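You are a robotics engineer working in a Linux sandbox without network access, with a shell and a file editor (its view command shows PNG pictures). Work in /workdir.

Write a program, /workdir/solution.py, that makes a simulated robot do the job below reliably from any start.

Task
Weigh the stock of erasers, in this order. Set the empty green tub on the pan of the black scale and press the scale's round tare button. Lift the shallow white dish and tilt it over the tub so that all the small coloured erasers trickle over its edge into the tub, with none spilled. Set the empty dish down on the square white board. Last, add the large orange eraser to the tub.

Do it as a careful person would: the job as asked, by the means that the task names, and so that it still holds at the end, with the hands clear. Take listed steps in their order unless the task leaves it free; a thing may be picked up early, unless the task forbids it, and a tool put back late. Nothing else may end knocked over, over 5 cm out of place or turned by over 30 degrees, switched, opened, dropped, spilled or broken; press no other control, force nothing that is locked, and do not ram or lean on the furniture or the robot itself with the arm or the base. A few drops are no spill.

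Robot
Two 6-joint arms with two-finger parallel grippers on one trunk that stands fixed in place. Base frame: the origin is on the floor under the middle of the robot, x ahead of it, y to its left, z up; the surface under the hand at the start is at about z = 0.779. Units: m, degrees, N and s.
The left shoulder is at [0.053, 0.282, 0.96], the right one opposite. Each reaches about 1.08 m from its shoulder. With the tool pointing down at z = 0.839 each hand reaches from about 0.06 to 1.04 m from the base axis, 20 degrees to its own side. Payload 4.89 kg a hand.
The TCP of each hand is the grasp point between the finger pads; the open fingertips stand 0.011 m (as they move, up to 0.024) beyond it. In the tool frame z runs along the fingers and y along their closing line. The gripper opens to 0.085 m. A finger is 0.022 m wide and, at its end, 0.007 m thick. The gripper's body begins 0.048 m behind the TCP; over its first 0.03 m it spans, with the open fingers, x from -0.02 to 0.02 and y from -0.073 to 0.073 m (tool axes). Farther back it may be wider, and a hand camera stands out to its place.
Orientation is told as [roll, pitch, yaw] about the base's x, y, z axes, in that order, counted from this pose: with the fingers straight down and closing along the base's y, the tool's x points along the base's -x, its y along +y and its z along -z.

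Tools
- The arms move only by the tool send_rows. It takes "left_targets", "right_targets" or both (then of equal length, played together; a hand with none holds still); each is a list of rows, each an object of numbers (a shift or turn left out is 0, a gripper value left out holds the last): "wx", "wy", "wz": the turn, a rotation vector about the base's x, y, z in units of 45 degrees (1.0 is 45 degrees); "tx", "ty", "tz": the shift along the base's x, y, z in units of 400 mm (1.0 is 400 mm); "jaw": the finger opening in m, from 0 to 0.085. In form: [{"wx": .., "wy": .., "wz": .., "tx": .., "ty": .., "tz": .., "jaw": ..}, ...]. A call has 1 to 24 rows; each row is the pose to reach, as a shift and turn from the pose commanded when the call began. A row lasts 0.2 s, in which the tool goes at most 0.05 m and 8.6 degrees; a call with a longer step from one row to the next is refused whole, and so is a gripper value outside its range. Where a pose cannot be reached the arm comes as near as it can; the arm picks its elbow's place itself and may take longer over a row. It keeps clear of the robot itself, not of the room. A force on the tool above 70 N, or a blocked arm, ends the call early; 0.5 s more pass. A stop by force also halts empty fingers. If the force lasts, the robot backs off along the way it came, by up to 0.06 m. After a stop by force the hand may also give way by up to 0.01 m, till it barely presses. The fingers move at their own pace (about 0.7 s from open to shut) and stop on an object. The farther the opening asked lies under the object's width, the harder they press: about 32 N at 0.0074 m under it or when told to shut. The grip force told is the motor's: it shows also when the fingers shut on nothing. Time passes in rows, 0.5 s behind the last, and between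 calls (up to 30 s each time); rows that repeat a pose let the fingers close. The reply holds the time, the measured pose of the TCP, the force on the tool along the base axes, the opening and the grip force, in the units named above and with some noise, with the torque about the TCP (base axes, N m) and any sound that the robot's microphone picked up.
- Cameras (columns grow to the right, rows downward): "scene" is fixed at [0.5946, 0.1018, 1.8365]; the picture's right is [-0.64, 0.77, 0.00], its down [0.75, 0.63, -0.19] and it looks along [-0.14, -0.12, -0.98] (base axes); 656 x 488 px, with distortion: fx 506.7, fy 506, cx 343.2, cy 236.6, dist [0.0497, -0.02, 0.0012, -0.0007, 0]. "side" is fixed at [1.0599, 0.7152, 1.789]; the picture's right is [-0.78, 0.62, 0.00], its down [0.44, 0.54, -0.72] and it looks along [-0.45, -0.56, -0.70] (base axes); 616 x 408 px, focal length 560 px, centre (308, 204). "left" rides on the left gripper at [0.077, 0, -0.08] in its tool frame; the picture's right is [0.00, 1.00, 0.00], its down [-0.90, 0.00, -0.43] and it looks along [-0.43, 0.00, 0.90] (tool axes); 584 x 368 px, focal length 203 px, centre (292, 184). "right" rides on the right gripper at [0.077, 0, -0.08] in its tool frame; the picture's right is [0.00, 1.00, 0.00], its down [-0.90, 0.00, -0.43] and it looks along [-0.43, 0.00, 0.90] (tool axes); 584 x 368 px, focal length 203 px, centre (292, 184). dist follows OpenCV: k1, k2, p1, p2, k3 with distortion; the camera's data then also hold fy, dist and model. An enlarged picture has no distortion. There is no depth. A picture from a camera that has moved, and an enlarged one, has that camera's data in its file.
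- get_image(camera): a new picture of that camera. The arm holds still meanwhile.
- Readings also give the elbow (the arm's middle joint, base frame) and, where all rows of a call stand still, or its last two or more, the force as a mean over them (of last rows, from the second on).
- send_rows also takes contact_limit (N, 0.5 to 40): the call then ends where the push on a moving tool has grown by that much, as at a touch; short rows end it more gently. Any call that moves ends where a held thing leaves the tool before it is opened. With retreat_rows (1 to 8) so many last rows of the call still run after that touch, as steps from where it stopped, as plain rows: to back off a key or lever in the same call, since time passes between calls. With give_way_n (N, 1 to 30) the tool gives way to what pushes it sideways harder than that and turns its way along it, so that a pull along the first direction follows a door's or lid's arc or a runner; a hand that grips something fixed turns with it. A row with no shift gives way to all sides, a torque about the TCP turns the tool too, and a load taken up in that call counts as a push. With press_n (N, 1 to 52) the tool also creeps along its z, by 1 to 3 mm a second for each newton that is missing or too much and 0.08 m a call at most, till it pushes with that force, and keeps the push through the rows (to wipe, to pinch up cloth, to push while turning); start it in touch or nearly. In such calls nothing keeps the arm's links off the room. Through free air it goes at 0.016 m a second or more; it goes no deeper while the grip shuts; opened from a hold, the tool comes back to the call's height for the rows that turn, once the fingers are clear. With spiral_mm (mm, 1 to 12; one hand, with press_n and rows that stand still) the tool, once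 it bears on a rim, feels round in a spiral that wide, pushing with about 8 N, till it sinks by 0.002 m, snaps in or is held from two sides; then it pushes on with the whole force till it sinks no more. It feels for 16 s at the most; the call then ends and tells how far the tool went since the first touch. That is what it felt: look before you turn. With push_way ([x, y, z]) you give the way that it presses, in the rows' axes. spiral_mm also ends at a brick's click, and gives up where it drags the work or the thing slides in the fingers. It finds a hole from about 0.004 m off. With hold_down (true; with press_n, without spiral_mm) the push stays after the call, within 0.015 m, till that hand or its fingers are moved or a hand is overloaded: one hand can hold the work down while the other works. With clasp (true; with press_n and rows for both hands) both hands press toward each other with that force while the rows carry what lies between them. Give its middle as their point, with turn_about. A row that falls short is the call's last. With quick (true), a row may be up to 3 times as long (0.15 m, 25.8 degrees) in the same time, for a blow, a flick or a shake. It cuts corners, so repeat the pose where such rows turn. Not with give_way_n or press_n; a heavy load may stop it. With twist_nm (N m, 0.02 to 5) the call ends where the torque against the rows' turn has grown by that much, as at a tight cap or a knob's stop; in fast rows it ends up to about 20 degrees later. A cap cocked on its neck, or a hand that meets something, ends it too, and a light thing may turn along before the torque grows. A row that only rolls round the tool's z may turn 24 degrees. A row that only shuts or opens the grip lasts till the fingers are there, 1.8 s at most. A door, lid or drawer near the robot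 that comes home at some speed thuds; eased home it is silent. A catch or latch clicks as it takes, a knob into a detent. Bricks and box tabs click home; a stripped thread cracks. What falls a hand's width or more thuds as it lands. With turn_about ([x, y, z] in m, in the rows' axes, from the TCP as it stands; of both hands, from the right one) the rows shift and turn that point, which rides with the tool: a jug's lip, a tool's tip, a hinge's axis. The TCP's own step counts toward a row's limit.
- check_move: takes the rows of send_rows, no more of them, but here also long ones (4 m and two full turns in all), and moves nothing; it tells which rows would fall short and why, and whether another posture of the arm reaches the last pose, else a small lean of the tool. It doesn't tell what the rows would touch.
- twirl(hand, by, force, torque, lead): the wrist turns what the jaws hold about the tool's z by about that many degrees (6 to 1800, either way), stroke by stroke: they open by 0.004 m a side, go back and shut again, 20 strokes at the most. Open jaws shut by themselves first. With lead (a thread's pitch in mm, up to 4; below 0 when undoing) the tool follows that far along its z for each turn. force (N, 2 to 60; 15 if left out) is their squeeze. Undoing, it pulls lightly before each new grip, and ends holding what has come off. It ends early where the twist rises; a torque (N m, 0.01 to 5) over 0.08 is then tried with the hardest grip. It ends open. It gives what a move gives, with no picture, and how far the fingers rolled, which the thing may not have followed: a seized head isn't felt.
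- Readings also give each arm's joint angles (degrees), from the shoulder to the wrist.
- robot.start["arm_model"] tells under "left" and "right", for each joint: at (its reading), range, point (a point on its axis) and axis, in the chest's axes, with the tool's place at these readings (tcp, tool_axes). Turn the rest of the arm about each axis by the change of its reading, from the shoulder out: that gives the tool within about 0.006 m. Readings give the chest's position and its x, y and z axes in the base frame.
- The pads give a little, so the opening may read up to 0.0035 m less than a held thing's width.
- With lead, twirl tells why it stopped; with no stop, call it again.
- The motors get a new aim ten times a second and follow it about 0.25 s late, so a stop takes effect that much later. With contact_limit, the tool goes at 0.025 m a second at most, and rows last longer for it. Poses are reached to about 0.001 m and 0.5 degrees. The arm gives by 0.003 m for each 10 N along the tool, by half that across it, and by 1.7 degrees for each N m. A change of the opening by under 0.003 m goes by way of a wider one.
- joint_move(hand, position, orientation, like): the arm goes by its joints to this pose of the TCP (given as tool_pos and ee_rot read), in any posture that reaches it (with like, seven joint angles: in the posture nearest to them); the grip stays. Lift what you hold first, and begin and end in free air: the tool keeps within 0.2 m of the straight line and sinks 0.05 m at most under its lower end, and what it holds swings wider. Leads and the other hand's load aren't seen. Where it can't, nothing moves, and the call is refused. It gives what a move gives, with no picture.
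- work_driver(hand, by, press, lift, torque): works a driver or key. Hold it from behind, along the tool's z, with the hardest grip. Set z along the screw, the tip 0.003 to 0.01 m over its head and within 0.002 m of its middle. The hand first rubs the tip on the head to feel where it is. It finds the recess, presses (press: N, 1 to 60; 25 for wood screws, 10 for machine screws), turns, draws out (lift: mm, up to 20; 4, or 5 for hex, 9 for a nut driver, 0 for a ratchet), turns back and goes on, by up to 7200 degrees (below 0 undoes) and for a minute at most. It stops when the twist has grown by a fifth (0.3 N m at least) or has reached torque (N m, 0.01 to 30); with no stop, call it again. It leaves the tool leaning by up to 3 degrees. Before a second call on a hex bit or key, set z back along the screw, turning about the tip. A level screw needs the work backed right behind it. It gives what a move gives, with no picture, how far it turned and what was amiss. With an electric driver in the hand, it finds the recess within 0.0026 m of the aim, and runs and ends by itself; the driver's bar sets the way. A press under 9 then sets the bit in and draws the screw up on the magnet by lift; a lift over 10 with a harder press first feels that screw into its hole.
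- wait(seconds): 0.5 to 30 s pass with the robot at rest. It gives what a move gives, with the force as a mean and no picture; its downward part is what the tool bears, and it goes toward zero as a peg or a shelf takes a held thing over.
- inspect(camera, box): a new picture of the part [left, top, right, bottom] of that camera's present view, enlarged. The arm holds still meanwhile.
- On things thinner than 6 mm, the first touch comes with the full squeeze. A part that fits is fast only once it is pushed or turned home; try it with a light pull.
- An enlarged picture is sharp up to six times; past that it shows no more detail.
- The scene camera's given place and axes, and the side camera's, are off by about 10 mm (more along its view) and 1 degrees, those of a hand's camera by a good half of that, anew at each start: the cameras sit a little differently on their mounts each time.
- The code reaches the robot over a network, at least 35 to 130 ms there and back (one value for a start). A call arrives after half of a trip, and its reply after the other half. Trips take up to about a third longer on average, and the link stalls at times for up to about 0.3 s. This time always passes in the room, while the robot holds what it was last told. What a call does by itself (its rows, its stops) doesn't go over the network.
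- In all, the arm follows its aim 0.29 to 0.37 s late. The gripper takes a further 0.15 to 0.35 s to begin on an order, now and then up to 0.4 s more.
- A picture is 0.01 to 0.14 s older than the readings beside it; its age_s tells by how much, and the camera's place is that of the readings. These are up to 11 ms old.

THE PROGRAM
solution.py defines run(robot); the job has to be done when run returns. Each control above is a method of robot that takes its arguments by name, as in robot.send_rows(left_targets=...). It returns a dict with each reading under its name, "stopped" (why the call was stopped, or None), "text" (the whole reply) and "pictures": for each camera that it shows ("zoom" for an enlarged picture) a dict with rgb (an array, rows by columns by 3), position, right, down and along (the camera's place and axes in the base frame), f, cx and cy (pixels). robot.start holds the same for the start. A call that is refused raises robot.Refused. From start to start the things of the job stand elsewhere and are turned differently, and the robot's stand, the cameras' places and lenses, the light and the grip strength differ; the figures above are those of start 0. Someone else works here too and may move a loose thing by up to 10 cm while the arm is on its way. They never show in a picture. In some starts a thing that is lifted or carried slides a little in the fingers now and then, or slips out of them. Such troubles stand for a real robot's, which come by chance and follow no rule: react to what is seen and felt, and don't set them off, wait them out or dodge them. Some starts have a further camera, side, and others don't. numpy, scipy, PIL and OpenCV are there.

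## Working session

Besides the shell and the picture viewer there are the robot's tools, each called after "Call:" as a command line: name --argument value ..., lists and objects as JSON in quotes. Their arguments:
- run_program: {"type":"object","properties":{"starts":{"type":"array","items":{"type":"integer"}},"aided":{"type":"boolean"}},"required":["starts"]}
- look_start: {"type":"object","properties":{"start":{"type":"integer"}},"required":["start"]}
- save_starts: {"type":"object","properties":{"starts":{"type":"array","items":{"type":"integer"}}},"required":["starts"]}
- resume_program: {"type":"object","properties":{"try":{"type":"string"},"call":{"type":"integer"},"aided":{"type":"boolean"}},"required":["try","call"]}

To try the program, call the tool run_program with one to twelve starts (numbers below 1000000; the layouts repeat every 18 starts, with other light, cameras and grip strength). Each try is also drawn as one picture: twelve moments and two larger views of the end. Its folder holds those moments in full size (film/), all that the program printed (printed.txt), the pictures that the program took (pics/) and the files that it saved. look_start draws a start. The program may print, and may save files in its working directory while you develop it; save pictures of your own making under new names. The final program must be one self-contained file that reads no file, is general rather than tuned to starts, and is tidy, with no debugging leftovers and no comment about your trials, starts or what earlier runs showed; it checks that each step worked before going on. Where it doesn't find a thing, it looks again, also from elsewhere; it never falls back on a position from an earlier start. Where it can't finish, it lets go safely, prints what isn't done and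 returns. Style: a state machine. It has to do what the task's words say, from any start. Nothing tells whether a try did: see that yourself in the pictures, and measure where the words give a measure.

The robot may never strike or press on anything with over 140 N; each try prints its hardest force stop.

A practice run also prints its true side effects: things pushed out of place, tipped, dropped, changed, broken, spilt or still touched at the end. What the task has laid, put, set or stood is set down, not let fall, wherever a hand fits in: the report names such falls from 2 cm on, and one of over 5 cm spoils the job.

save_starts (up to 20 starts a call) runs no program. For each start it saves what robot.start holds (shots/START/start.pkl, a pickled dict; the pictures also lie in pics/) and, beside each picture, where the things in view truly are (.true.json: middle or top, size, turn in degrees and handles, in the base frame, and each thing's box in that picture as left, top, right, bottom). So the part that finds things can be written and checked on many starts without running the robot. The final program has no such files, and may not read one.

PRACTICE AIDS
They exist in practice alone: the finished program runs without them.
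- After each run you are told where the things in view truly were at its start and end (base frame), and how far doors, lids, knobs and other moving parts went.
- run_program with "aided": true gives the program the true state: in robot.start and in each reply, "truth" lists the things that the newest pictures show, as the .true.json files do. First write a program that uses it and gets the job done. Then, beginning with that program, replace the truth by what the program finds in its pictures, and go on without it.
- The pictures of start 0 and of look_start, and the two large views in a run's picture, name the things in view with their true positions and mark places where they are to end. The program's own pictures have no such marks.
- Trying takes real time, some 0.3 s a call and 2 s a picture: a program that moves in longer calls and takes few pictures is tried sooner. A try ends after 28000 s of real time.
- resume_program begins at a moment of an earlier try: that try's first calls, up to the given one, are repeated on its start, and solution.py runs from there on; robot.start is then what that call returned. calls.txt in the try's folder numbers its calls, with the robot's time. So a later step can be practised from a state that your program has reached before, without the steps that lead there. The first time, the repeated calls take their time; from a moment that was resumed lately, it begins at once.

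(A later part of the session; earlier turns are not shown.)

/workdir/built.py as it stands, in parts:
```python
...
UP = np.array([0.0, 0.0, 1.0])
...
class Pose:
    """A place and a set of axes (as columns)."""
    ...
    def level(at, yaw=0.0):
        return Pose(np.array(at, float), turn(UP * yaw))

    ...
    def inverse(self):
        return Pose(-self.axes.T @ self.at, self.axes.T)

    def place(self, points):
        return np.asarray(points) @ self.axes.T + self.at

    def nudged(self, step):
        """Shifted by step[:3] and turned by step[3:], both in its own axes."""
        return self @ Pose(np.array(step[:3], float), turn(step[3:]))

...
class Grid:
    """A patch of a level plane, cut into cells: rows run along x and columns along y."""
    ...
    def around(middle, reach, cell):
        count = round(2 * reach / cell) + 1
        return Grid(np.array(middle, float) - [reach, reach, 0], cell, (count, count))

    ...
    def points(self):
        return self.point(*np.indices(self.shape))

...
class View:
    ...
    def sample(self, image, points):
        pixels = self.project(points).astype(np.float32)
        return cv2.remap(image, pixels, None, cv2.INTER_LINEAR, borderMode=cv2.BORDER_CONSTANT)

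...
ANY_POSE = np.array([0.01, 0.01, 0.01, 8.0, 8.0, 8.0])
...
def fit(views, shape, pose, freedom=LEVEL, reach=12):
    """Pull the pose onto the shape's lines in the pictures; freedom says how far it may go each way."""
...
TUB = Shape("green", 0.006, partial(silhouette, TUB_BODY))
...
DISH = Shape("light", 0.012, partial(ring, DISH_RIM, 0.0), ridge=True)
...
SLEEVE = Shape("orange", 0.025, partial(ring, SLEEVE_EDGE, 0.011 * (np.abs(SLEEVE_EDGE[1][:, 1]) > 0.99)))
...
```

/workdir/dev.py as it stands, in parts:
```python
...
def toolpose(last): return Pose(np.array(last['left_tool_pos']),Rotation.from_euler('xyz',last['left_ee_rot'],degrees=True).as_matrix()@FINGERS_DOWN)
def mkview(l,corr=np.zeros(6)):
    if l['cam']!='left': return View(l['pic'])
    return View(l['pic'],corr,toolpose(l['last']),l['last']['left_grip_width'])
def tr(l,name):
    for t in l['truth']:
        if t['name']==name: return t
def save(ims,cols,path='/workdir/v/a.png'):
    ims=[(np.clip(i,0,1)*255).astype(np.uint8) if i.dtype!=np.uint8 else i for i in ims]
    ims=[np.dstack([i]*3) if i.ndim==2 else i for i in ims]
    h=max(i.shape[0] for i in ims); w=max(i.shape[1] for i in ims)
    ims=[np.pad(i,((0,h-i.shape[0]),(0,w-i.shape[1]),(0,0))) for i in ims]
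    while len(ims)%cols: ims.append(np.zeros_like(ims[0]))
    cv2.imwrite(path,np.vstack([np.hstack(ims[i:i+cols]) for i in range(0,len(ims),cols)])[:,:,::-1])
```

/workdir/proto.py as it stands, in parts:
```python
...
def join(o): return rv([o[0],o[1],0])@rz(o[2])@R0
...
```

View /workdir/v/a.png

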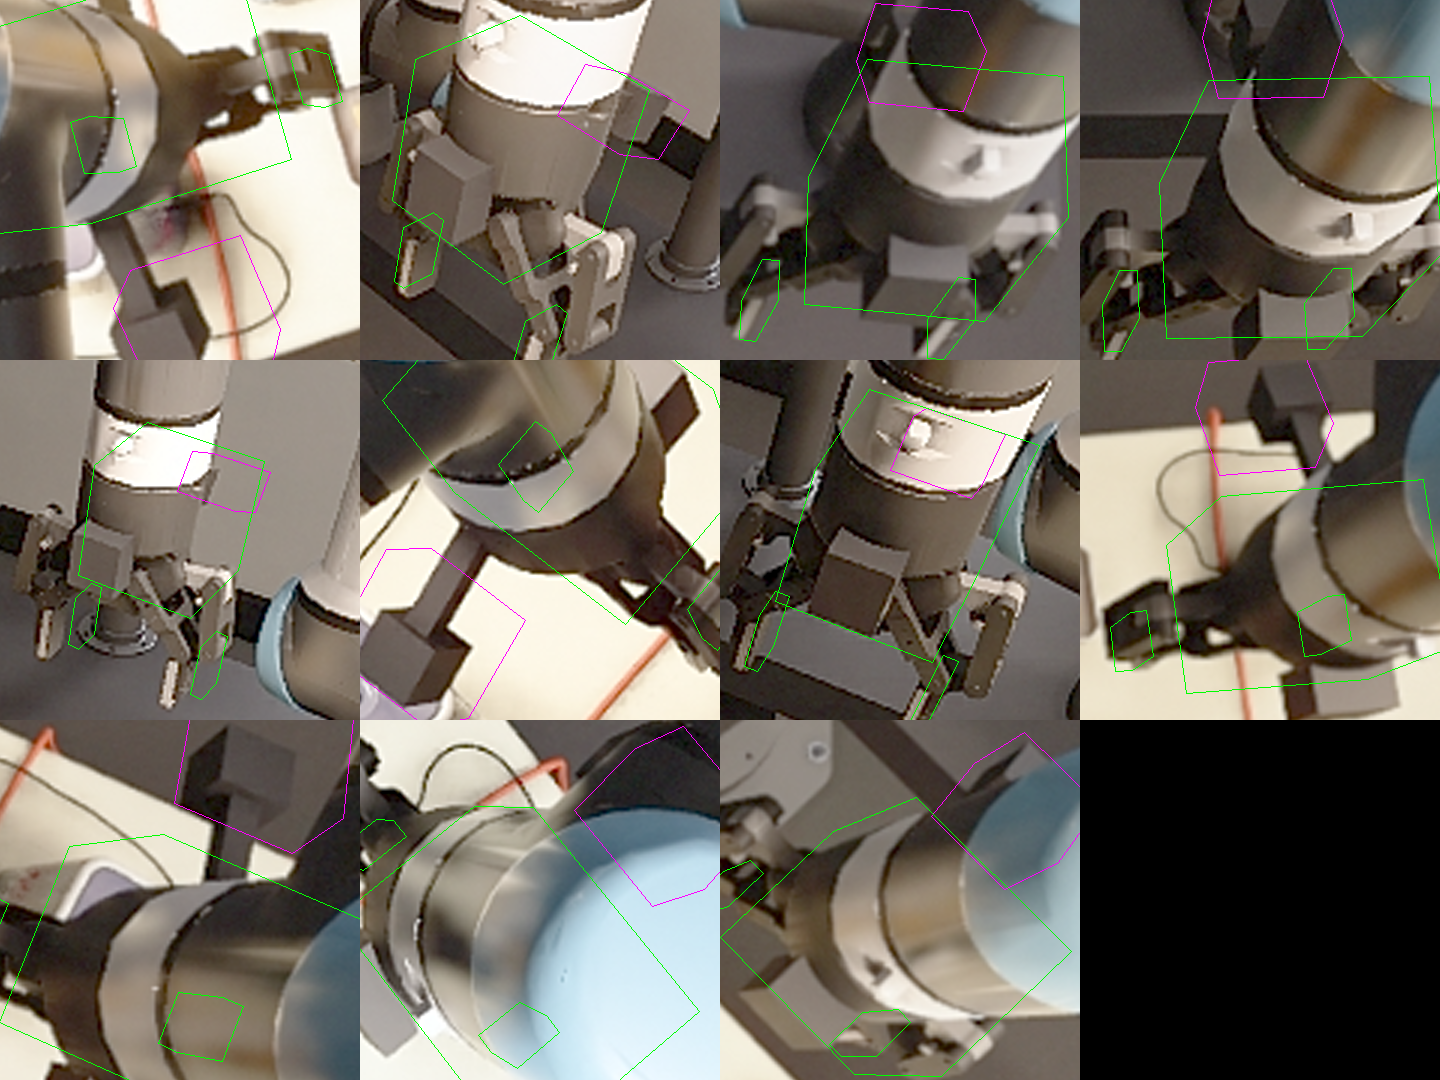

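```bash
cd /workdir && cat > t_held.py <<'E'
from dev import *
C=pickle.load(open('cal004.pkl','rb'))
ims=[]
for s in (0,1,5,10,14,15):
    L=pickle.load(open(f'runs/004_start{s}/log.pkl','rb')); hold={}
    for i,l in enumerate(L):
        v=mkview(l,C[s]); tp=toolpose(l['last'])
        for tags,name,shape,dz,w in ((('tubheld',),'small parts tub',TUB,0.0275,0),(('dishheld','pour'),'eraser dish',DISH,0.01,0.06),(('eraserheld',),'eraser',SLEEVE,0.006,0)):
            t=tr(l,name)
            if l['tag'] not in tags or not t or (s==15 and name=='eraser dish'): continue
            if name not in hold: hold[name]=tp.inverse()@Pose.level(np.array(t['centre'])+UP*dz,t['yaw'])
            out=[]
            for nud in ([0]*6,[0.006,0,0.006,0,6,0],[-0.008,0,-0.008,0,-10,0]):
                g=tp@Pose(np.zeros(3),np.eye(3)).nudged(nud)@hold[name]
                m=fit([v],shape,g,ANY_POSE,24); p=m.pose
                out.append('%s t%.0f/%s s%.2f a%.2f'%(np.round((p.place([0,0,-dz])-t['centre'])*1000),p.tilt,t.get('tilt'),m.seen,m.agree))
            print(s,i,l['tag'],l['last']['left_grip_width'],' | '.join(out))
        if l['tag']=='tare' or i==11:
            t=tr(L[0],'kitchen scale pan'); P=Pose.level(np.array(t['top'])+[-0.104,0,0],0).place(Grid.around([0,0,0],0.035,0.0003).points()[65:-65])
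            if l['tag']=='tare': ims.append(v.sample(v.rgb,P)[::-1,::-1])
save(ims,6)
E
python t_held.py
```

```text
0 9 tubheld 0.0029 [0. 0. 3.] t3/1 s0.58 a1.00 | [0. 0. 2.] t3/1 s0.58 a1.00 | [0. 0. 3.] t3/1 s0.58 a1.00
0 10 tubheld 0.0029 [ 0. -1.  1.] t1/1 s0.60 a0.97 | [ 0. -1.  0.] t1/1 s0.60 a0.98 | [-0. -1.  1.] t2/1 s0.60 a0.98
0 15 dishheld 0.0745 [ 1. -0. -0.] t1/0 s0.75 a1.00 | [ 1. -0. -0.] t1/0 s0.75 a1.00 | [ -4.  -3. -13.] t10/0 s0.79 a0.79
0 16 dishheld 0.0745 [ 0. -0.  0.] t1/0 s0.74 a0.99 | [ 0. -0.  0.] t1/0 s0.74 a0.99 | [-4. -5. -8.] t16/0 s0.74 a0.80
0 17 dishheld 0.0745 [ 0. -1.  2.] t2/1 s0.73 a0.97 | [ 0. -1.  2.] t2/1 s0.73 a0.97 | [ -0. -15.   9.] t22/1 s0.64 a0.74
0 18 pour 0.0745 [-1. -3.  5.] t52/60 s0.72 a0.65 | [-1. -3.  3.] t53/60 s0.73 a0.67 | [-1. -2.  5.] t52/60 s0.73 a0.66
0 19 pour 0.0745 [2. 3. 1.] t94/91 s0.74 a0.99 | [2. 3. 1.] t94/91 s0.74 a0.99 | [2. 3. 1.] t94/91 s0.74 a0.99
0 20 pour 0.0745 [1. 1. 0.] t119/120 s0.74 a1.00 | [1. 1. 0.] t119/120 s0.74 a1.00 | [1. 1. 0.] t119/120 s0.74 a1.00
0 21 pour 0.0745 [ 0. -1.  2.] t2/0 s0.73 a0.97 | [ 0. -1.  2.] t2/0 s0.73 a0.97 | [ -1. -14.   7.] t20/0 s0.65 a0.71
0 26 eraserheld 0.0219 [-1.  1. -5.] t9/1 s0.47 a0.88 | [-1.  1. -5.] t9/1 s0.47 a0.88 | [ 7. -9. 17.] t11/1 s0.17 a0.25
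0 27 eraserheld 0.0219 [-1.  0. -0.] t0/0 s0.43 a0.97 | [-1.  0. -0.] t0/0 s0.43 a0.97 | [-1.  0. -0.] t0/0 s0.43 a0.97
1 9 tubheld 0.0027 [-1. -1.  0.] t2/1 s0.62 a0.98 | [-1. -1.  1.] t2/1 s0.62 a0.98 | [-0.  0.  2.] t4/1 s0.65 a1.00
1 10 tubheld 0.0027 [ 1. -0. -0.] t2/1 s0.62 a1.00 | [ 1. -0. -0.] t2/1 s0.62 a1.00 | [-1.  1.  2.] t3/1 s0.65 a1.00
1 15 dishheld 0.0747 [ 0.  0. -1.] t1/0 s0.74 a1.00 | [ 0.  0. -1.] t1/0 s0.74 a1.00 | [ 0.  0. -1.] t1/0 s0.74 a1.00
1 16 dishheld 0.0747 [ 0.  0. -1.] t1/0 s0.75 a1.00 | [ 0.  0. -1.] t1/0 s0.75 a1.00 | [ 0.  0. -1.] t1/0 s0.75 a1.00
1 17 dishheld 0.0747 [-1.  0.  1.] t1/0 s0.74 a0.97 | [-1. -0.  1.] t1/0 s0.74 a0.97 | [-1. -0.  1.] t1/0 s0.74 a0.97
1 18 pour 0.0747 [-1. -1.  1.] t58/60 s0.75 a0.92 | [-1. -1.  1.] t57/60 s0.75 a0.92 | [-1. -1.  1.] t57/60 s0.75 a0.93
1 19 pour 0.0747 [2. 2. 0.] t93/90 s0.74 a0.89 | [2. 2. 0.] t93/90 s0.74 a0.89 | [2. 2. 0.] t93/90 s0.74 a0.89
1 20 pour 0.0747 [0. 0. 0.] t117/120 s0.75 a0.96 | [0. 0. 1.] t117/120 s0.75 a0.96 | [0. 0. 1.] t117/120 s0.75 a0.96
1 21 pour 0.0747 [-0. -0.  1.] t1/0 s0.74 a0.97 | [-0. -0.  1.] t1/0 s0.74 a0.97 | [-0. -0.  1.] t1/0 s0.74 a0.97
1 26 eraserheld 0.0619 [-3.  3.  4.] t14/0 s0.69 a0.70 | [  5.  -8. -10.] t14/0 s0.82 a0.76 | [-5.  4.  6.] t18/0 s0.68 a0.80
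1 27 eraserheld 0.0619 [ 2. -0. -1.] t2/0 s0.72 a0.98 | [-0.  0.  0.] t1/0 s0.72 a0.98 | [ 6. -1. -4.] t6/0 s0.75 a0.98
5 9 tubheld 0.0029 [ 0. -1.  1.] t2/1 s0.64 a1.00 | [ 0. -1.  1.] t2/1 s0.64 a1.00 | [ 0. -1.  1.] t2/1 s0.63 a1.00
5 10 tubheld 0.0029 [ 0. -2. -1.] t6/6 s0.68 a1.00 | [ 0. -2. -1.] t6/6 s0.68 a1.00 | [ 1. -2. -1.] t6/6 s0.68 a1.00
5 15 dishheld 0.0746 [ 0. -0. -1.] t1/0 s0.75 a1.00 | [ 0. -0. -1.] t1/0 s0.75 a1.00 | [-1. -9.  6.] t25/0 s0.68 a0.69
5 16 dishheld 0.0746 [-0.  1. -1.] t1/0 s0.74 a1.00 | [-0.  1. -1.] t1/0 s0.74 a1.00 | [-0.  0. -1.] t1/0 s0.74 a1.00
5 17 dishheld 0.0746 [-0. -1.  2.] t2/0 s0.74 a0.96 | [-0. -1.  2.] t2/0 s0.74 a0.96 | [-0. -1.  2.] t2/0 s0.74 a0.96
5 18 pour 0.0746 [-1. -0. 11.] t50/60 s0.71 a0.81 | [ 0. -2.  0.] t57/60 s0.72 a1.00 | [ 2.  0. 11.] t54/60 s0.72 a0.70
5 19 pour 0.0746 [2. 2. 1.] t92/90 s0.74 a1.00 | [2. 2. 1.] t92/90 s0.74 a1.00 | [2. 2. 1.] t92/90 s0.74 a1.00
5 20 pour 0.0746 [ 0.  1. -1.] t116/120 s0.75 a0.96 | [ 0.  1. -1.] t116/120 s0.75 a0.96 | [ 0.  1. -1.] t116/120 s0.75 a0.94
5 21 pour 0.0746 [ 0. -0.  2.] t2/0 s0.73 a0.97 | [ 0. -0.  2.] t2/0 s0.73 a0.97 | [ 0. -0.  2.] t2/0 s0.73 a0.97
5 26 eraserheld 0.0221 [-3. -1.  1.] t1/0 s0.39 a0.93 | [-3. -1.  1.] t1/0 s0.39 a0.93 | [-2. -1.  5.] t8/0 s0.39 a0.82
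5 27 eraserheld 0.0221 [-1.  0. -1.] t1/1 s0.40 a0.97 | [-1. -0. -1.] t1/1 s0.40 a0.97 | [ 0. -0.  3.] t7/1 s0.39 a0.82
10 9 tubheld 0.0028 [-1.  1.  2.] t3/1 s0.60 a1.00 | [-1.  1.  2.] t3/1 s0.60 a1.00 | [-1.  1.  2.] t3/1 s0.60 a0.95
10 10 tubheld 0.0028 [ 0. -0. -0.] t1/1 s0.63 a1.00 | [ 0. -0. -0.] t1/1 s0.63 a1.00 | [ 0. -0. -0.] t1/1 s0.63 a1.00
10 15 dishheld 0.0748 [-1.  0. -1.] t1/0 s0.75 a1.00 | [-1.  0. -1.] t1/0 s0.75 a1.00 | [-1.  0. -1.] t1/0 s0.75 a1.00
10 16 dishheld 0.0748 [-0.  0. -1.] t1/0 s0.75 a1.00 | [-0.  0. -1.] t1/0 s0.75 a1.00 | [-0.  0. -1.] t1/0 s0.75 a1.00
10 17 dishheld 0.0748 [-1. -1.  2.] t2/0 s0.73 a0.97 | [-1. -1.  2.] t2/0 s0.73 a0.97 | [-1. -1.  2.] t2/0 s0.73 a0.97
10 18 pour 0.0748 [ 4. -0. 10.] t53/60 s0.73 a0.73 | [-1.  1. -1.] t61/60 s0.74 a0.97 | [ 4.  1. 10.] t56/60 s0.72 a0.71
10 19 pour 0.0748 [0. 2. 1.] t92/90 s0.73 a0.94 | [0. 2. 1.] t92/90 s0.73 a0.94 | [0. 2. 1.] t92/90 s0.73 a0.94
10 20 pour 0.0748 [-0.  1. -1.] t118/120 s0.75 a0.99 | [-0.  1. -1.] t118/120 s0.75 a0.99 | [-0.  1. -1.] t118/120 s0.75 a0.99
10 21 pour 0.0748 [-1.  0.  1.] t2/0 s0.73 a0.97 | [-1.  0.  1.] t2/0 s0.73 a0.97 | [-1.  0.  1.] t2/0 s0.73 a0.97
10 26 eraserheld 0.062 [ 2.  0. -2.] t3/0 s0.72 a0.98 | [ 1.  0. -1.] t1/0 s0.72 a0.98 | [ 6.  0. -5.] t7/0 s0.75 a0.98
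10 27 eraserheld 0.062 [ 1. -1. -2.] t2/0 s0.72 a0.98 | [-0. -1. -1.] t1/0 s0.72 a0.98 | [ 5. -1. -5.] t6/0 s0.74 a0.98
14 9 tubheld 0.0027 [-0. -0.  0.] t3/1 s0.60 a1.00 | [-1. -0.  0.] t3/1 s0.60 a0.98 | [-1. -0.  0.] t3/1 s0.60 a0.97
14 10 tubheld 0.0027 [-1.  1. -0.] t1/1 s0.60 a0.98 | [-1.  1. -0.] t1/1 s0.60 a0.98 | [-1.  1. -0.] t1/1 s0.60 a0.98
14 15 dishheld 0.0746 [1. 1. 0.] t1/0 s0.76 a1.00 | [1. 1. 0.] t1/0 s0.76 a1.00 | [  1. -16.   0.] t2/0 s0.43 a0.90
14 16 dishheld 0.0746 [1. 2. 0.] t1/0 s0.76 a1.00 | [1. 2. 0.] t1/0 s0.76 a1.00 | [  1. -16.   1.] t1/0 s0.43 a0.90
14 17 dishheld 0.0746 [1. 1. 2.] t3/0 s0.76 a0.96 | [1. 1. 2.] t3/0 s0.76 a0.96 | [ -2. -19.   2.] t2/0 s0.42 a0.93
14 18 pour 0.0746 [ 1. -1.  2.] t52/60 s0.75 a0.83 | [ 1. -1.  2.] t52/60 s0.75 a0.85 | [ 1. -1.  2.] t52/60 s0.75 a0.85
14 19 pour 0.0746 [ 1.  4. -0.] t94/90 s0.75 a0.97 | [ 1.  4. -0.] t94/90 s0.75 a0.93 | [ 3. 10.  6.] t91/90 s0.71 a0.68
14 20 pour 0.0746 [ 1.  2. -2.] t114/120 s0.75 a0.89 | [ 1.  2. -2.] t113/120 s0.75 a0.88 | [ 1.  2. -2.] t114/120 s0.75 a0.89
14 21 pour 0.0746 [1. 1. 2.] t3/0 s0.76 a0.96 | [1. 1. 2.] t3/0 s0.76 a0.96 | [ -2. -18.   2.] t2/0 s0.42 a0.93
14 26 eraserheld 0.0 [ 2. -1. -3.] t2/0 s1.00 a0.94 | [ 1. -0. -3.] t2/0 s1.00 a0.94 | [29. -3.  9.] t10/0 s1.00 a0.07
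14 27 eraserheld 0.0 [-164.   60.    3.] t10/0 s1.00 a0.68 | [-188.   63.   -3.] t6/0 s1.00 a0.29 | [-158.   58.   -5.] t9/0 s1.00 a0.69
15 9 tubheld 0.003 [-0. -1.  1.] t2/1 s0.58 a0.98 | [-0. -1.  1.] t2/1 s0.58 a0.98 | [-0. -1.  1.] t2/1 s0.58 a0.98
15 10 tubheld 0.003 [-1. -0.  0.] t1/1 s0.58 a1.00 | [-1. -0.  0.] t1/1 s0.59 a0.98 | [-1. -0.  0.] t1/1 s0.58 a0.98
15 26 eraserheld 0.0622 [-1.  1.  0.] t3/0 s0.69 a0.98 | [-4.  2.  2.] t0/0 s0.69 a0.96 | [ 5.  0. -3.] t9/0 s0.74 a0.98
15 27 eraserheld 0.0622 [0. 0. 0.] t1/0 s0.72 a1.00 | [-1.  1.  1.] t2/0 s0.69 a1.00 | [ 3. -0. -2.] t1/0 s0.72 a1.00
```

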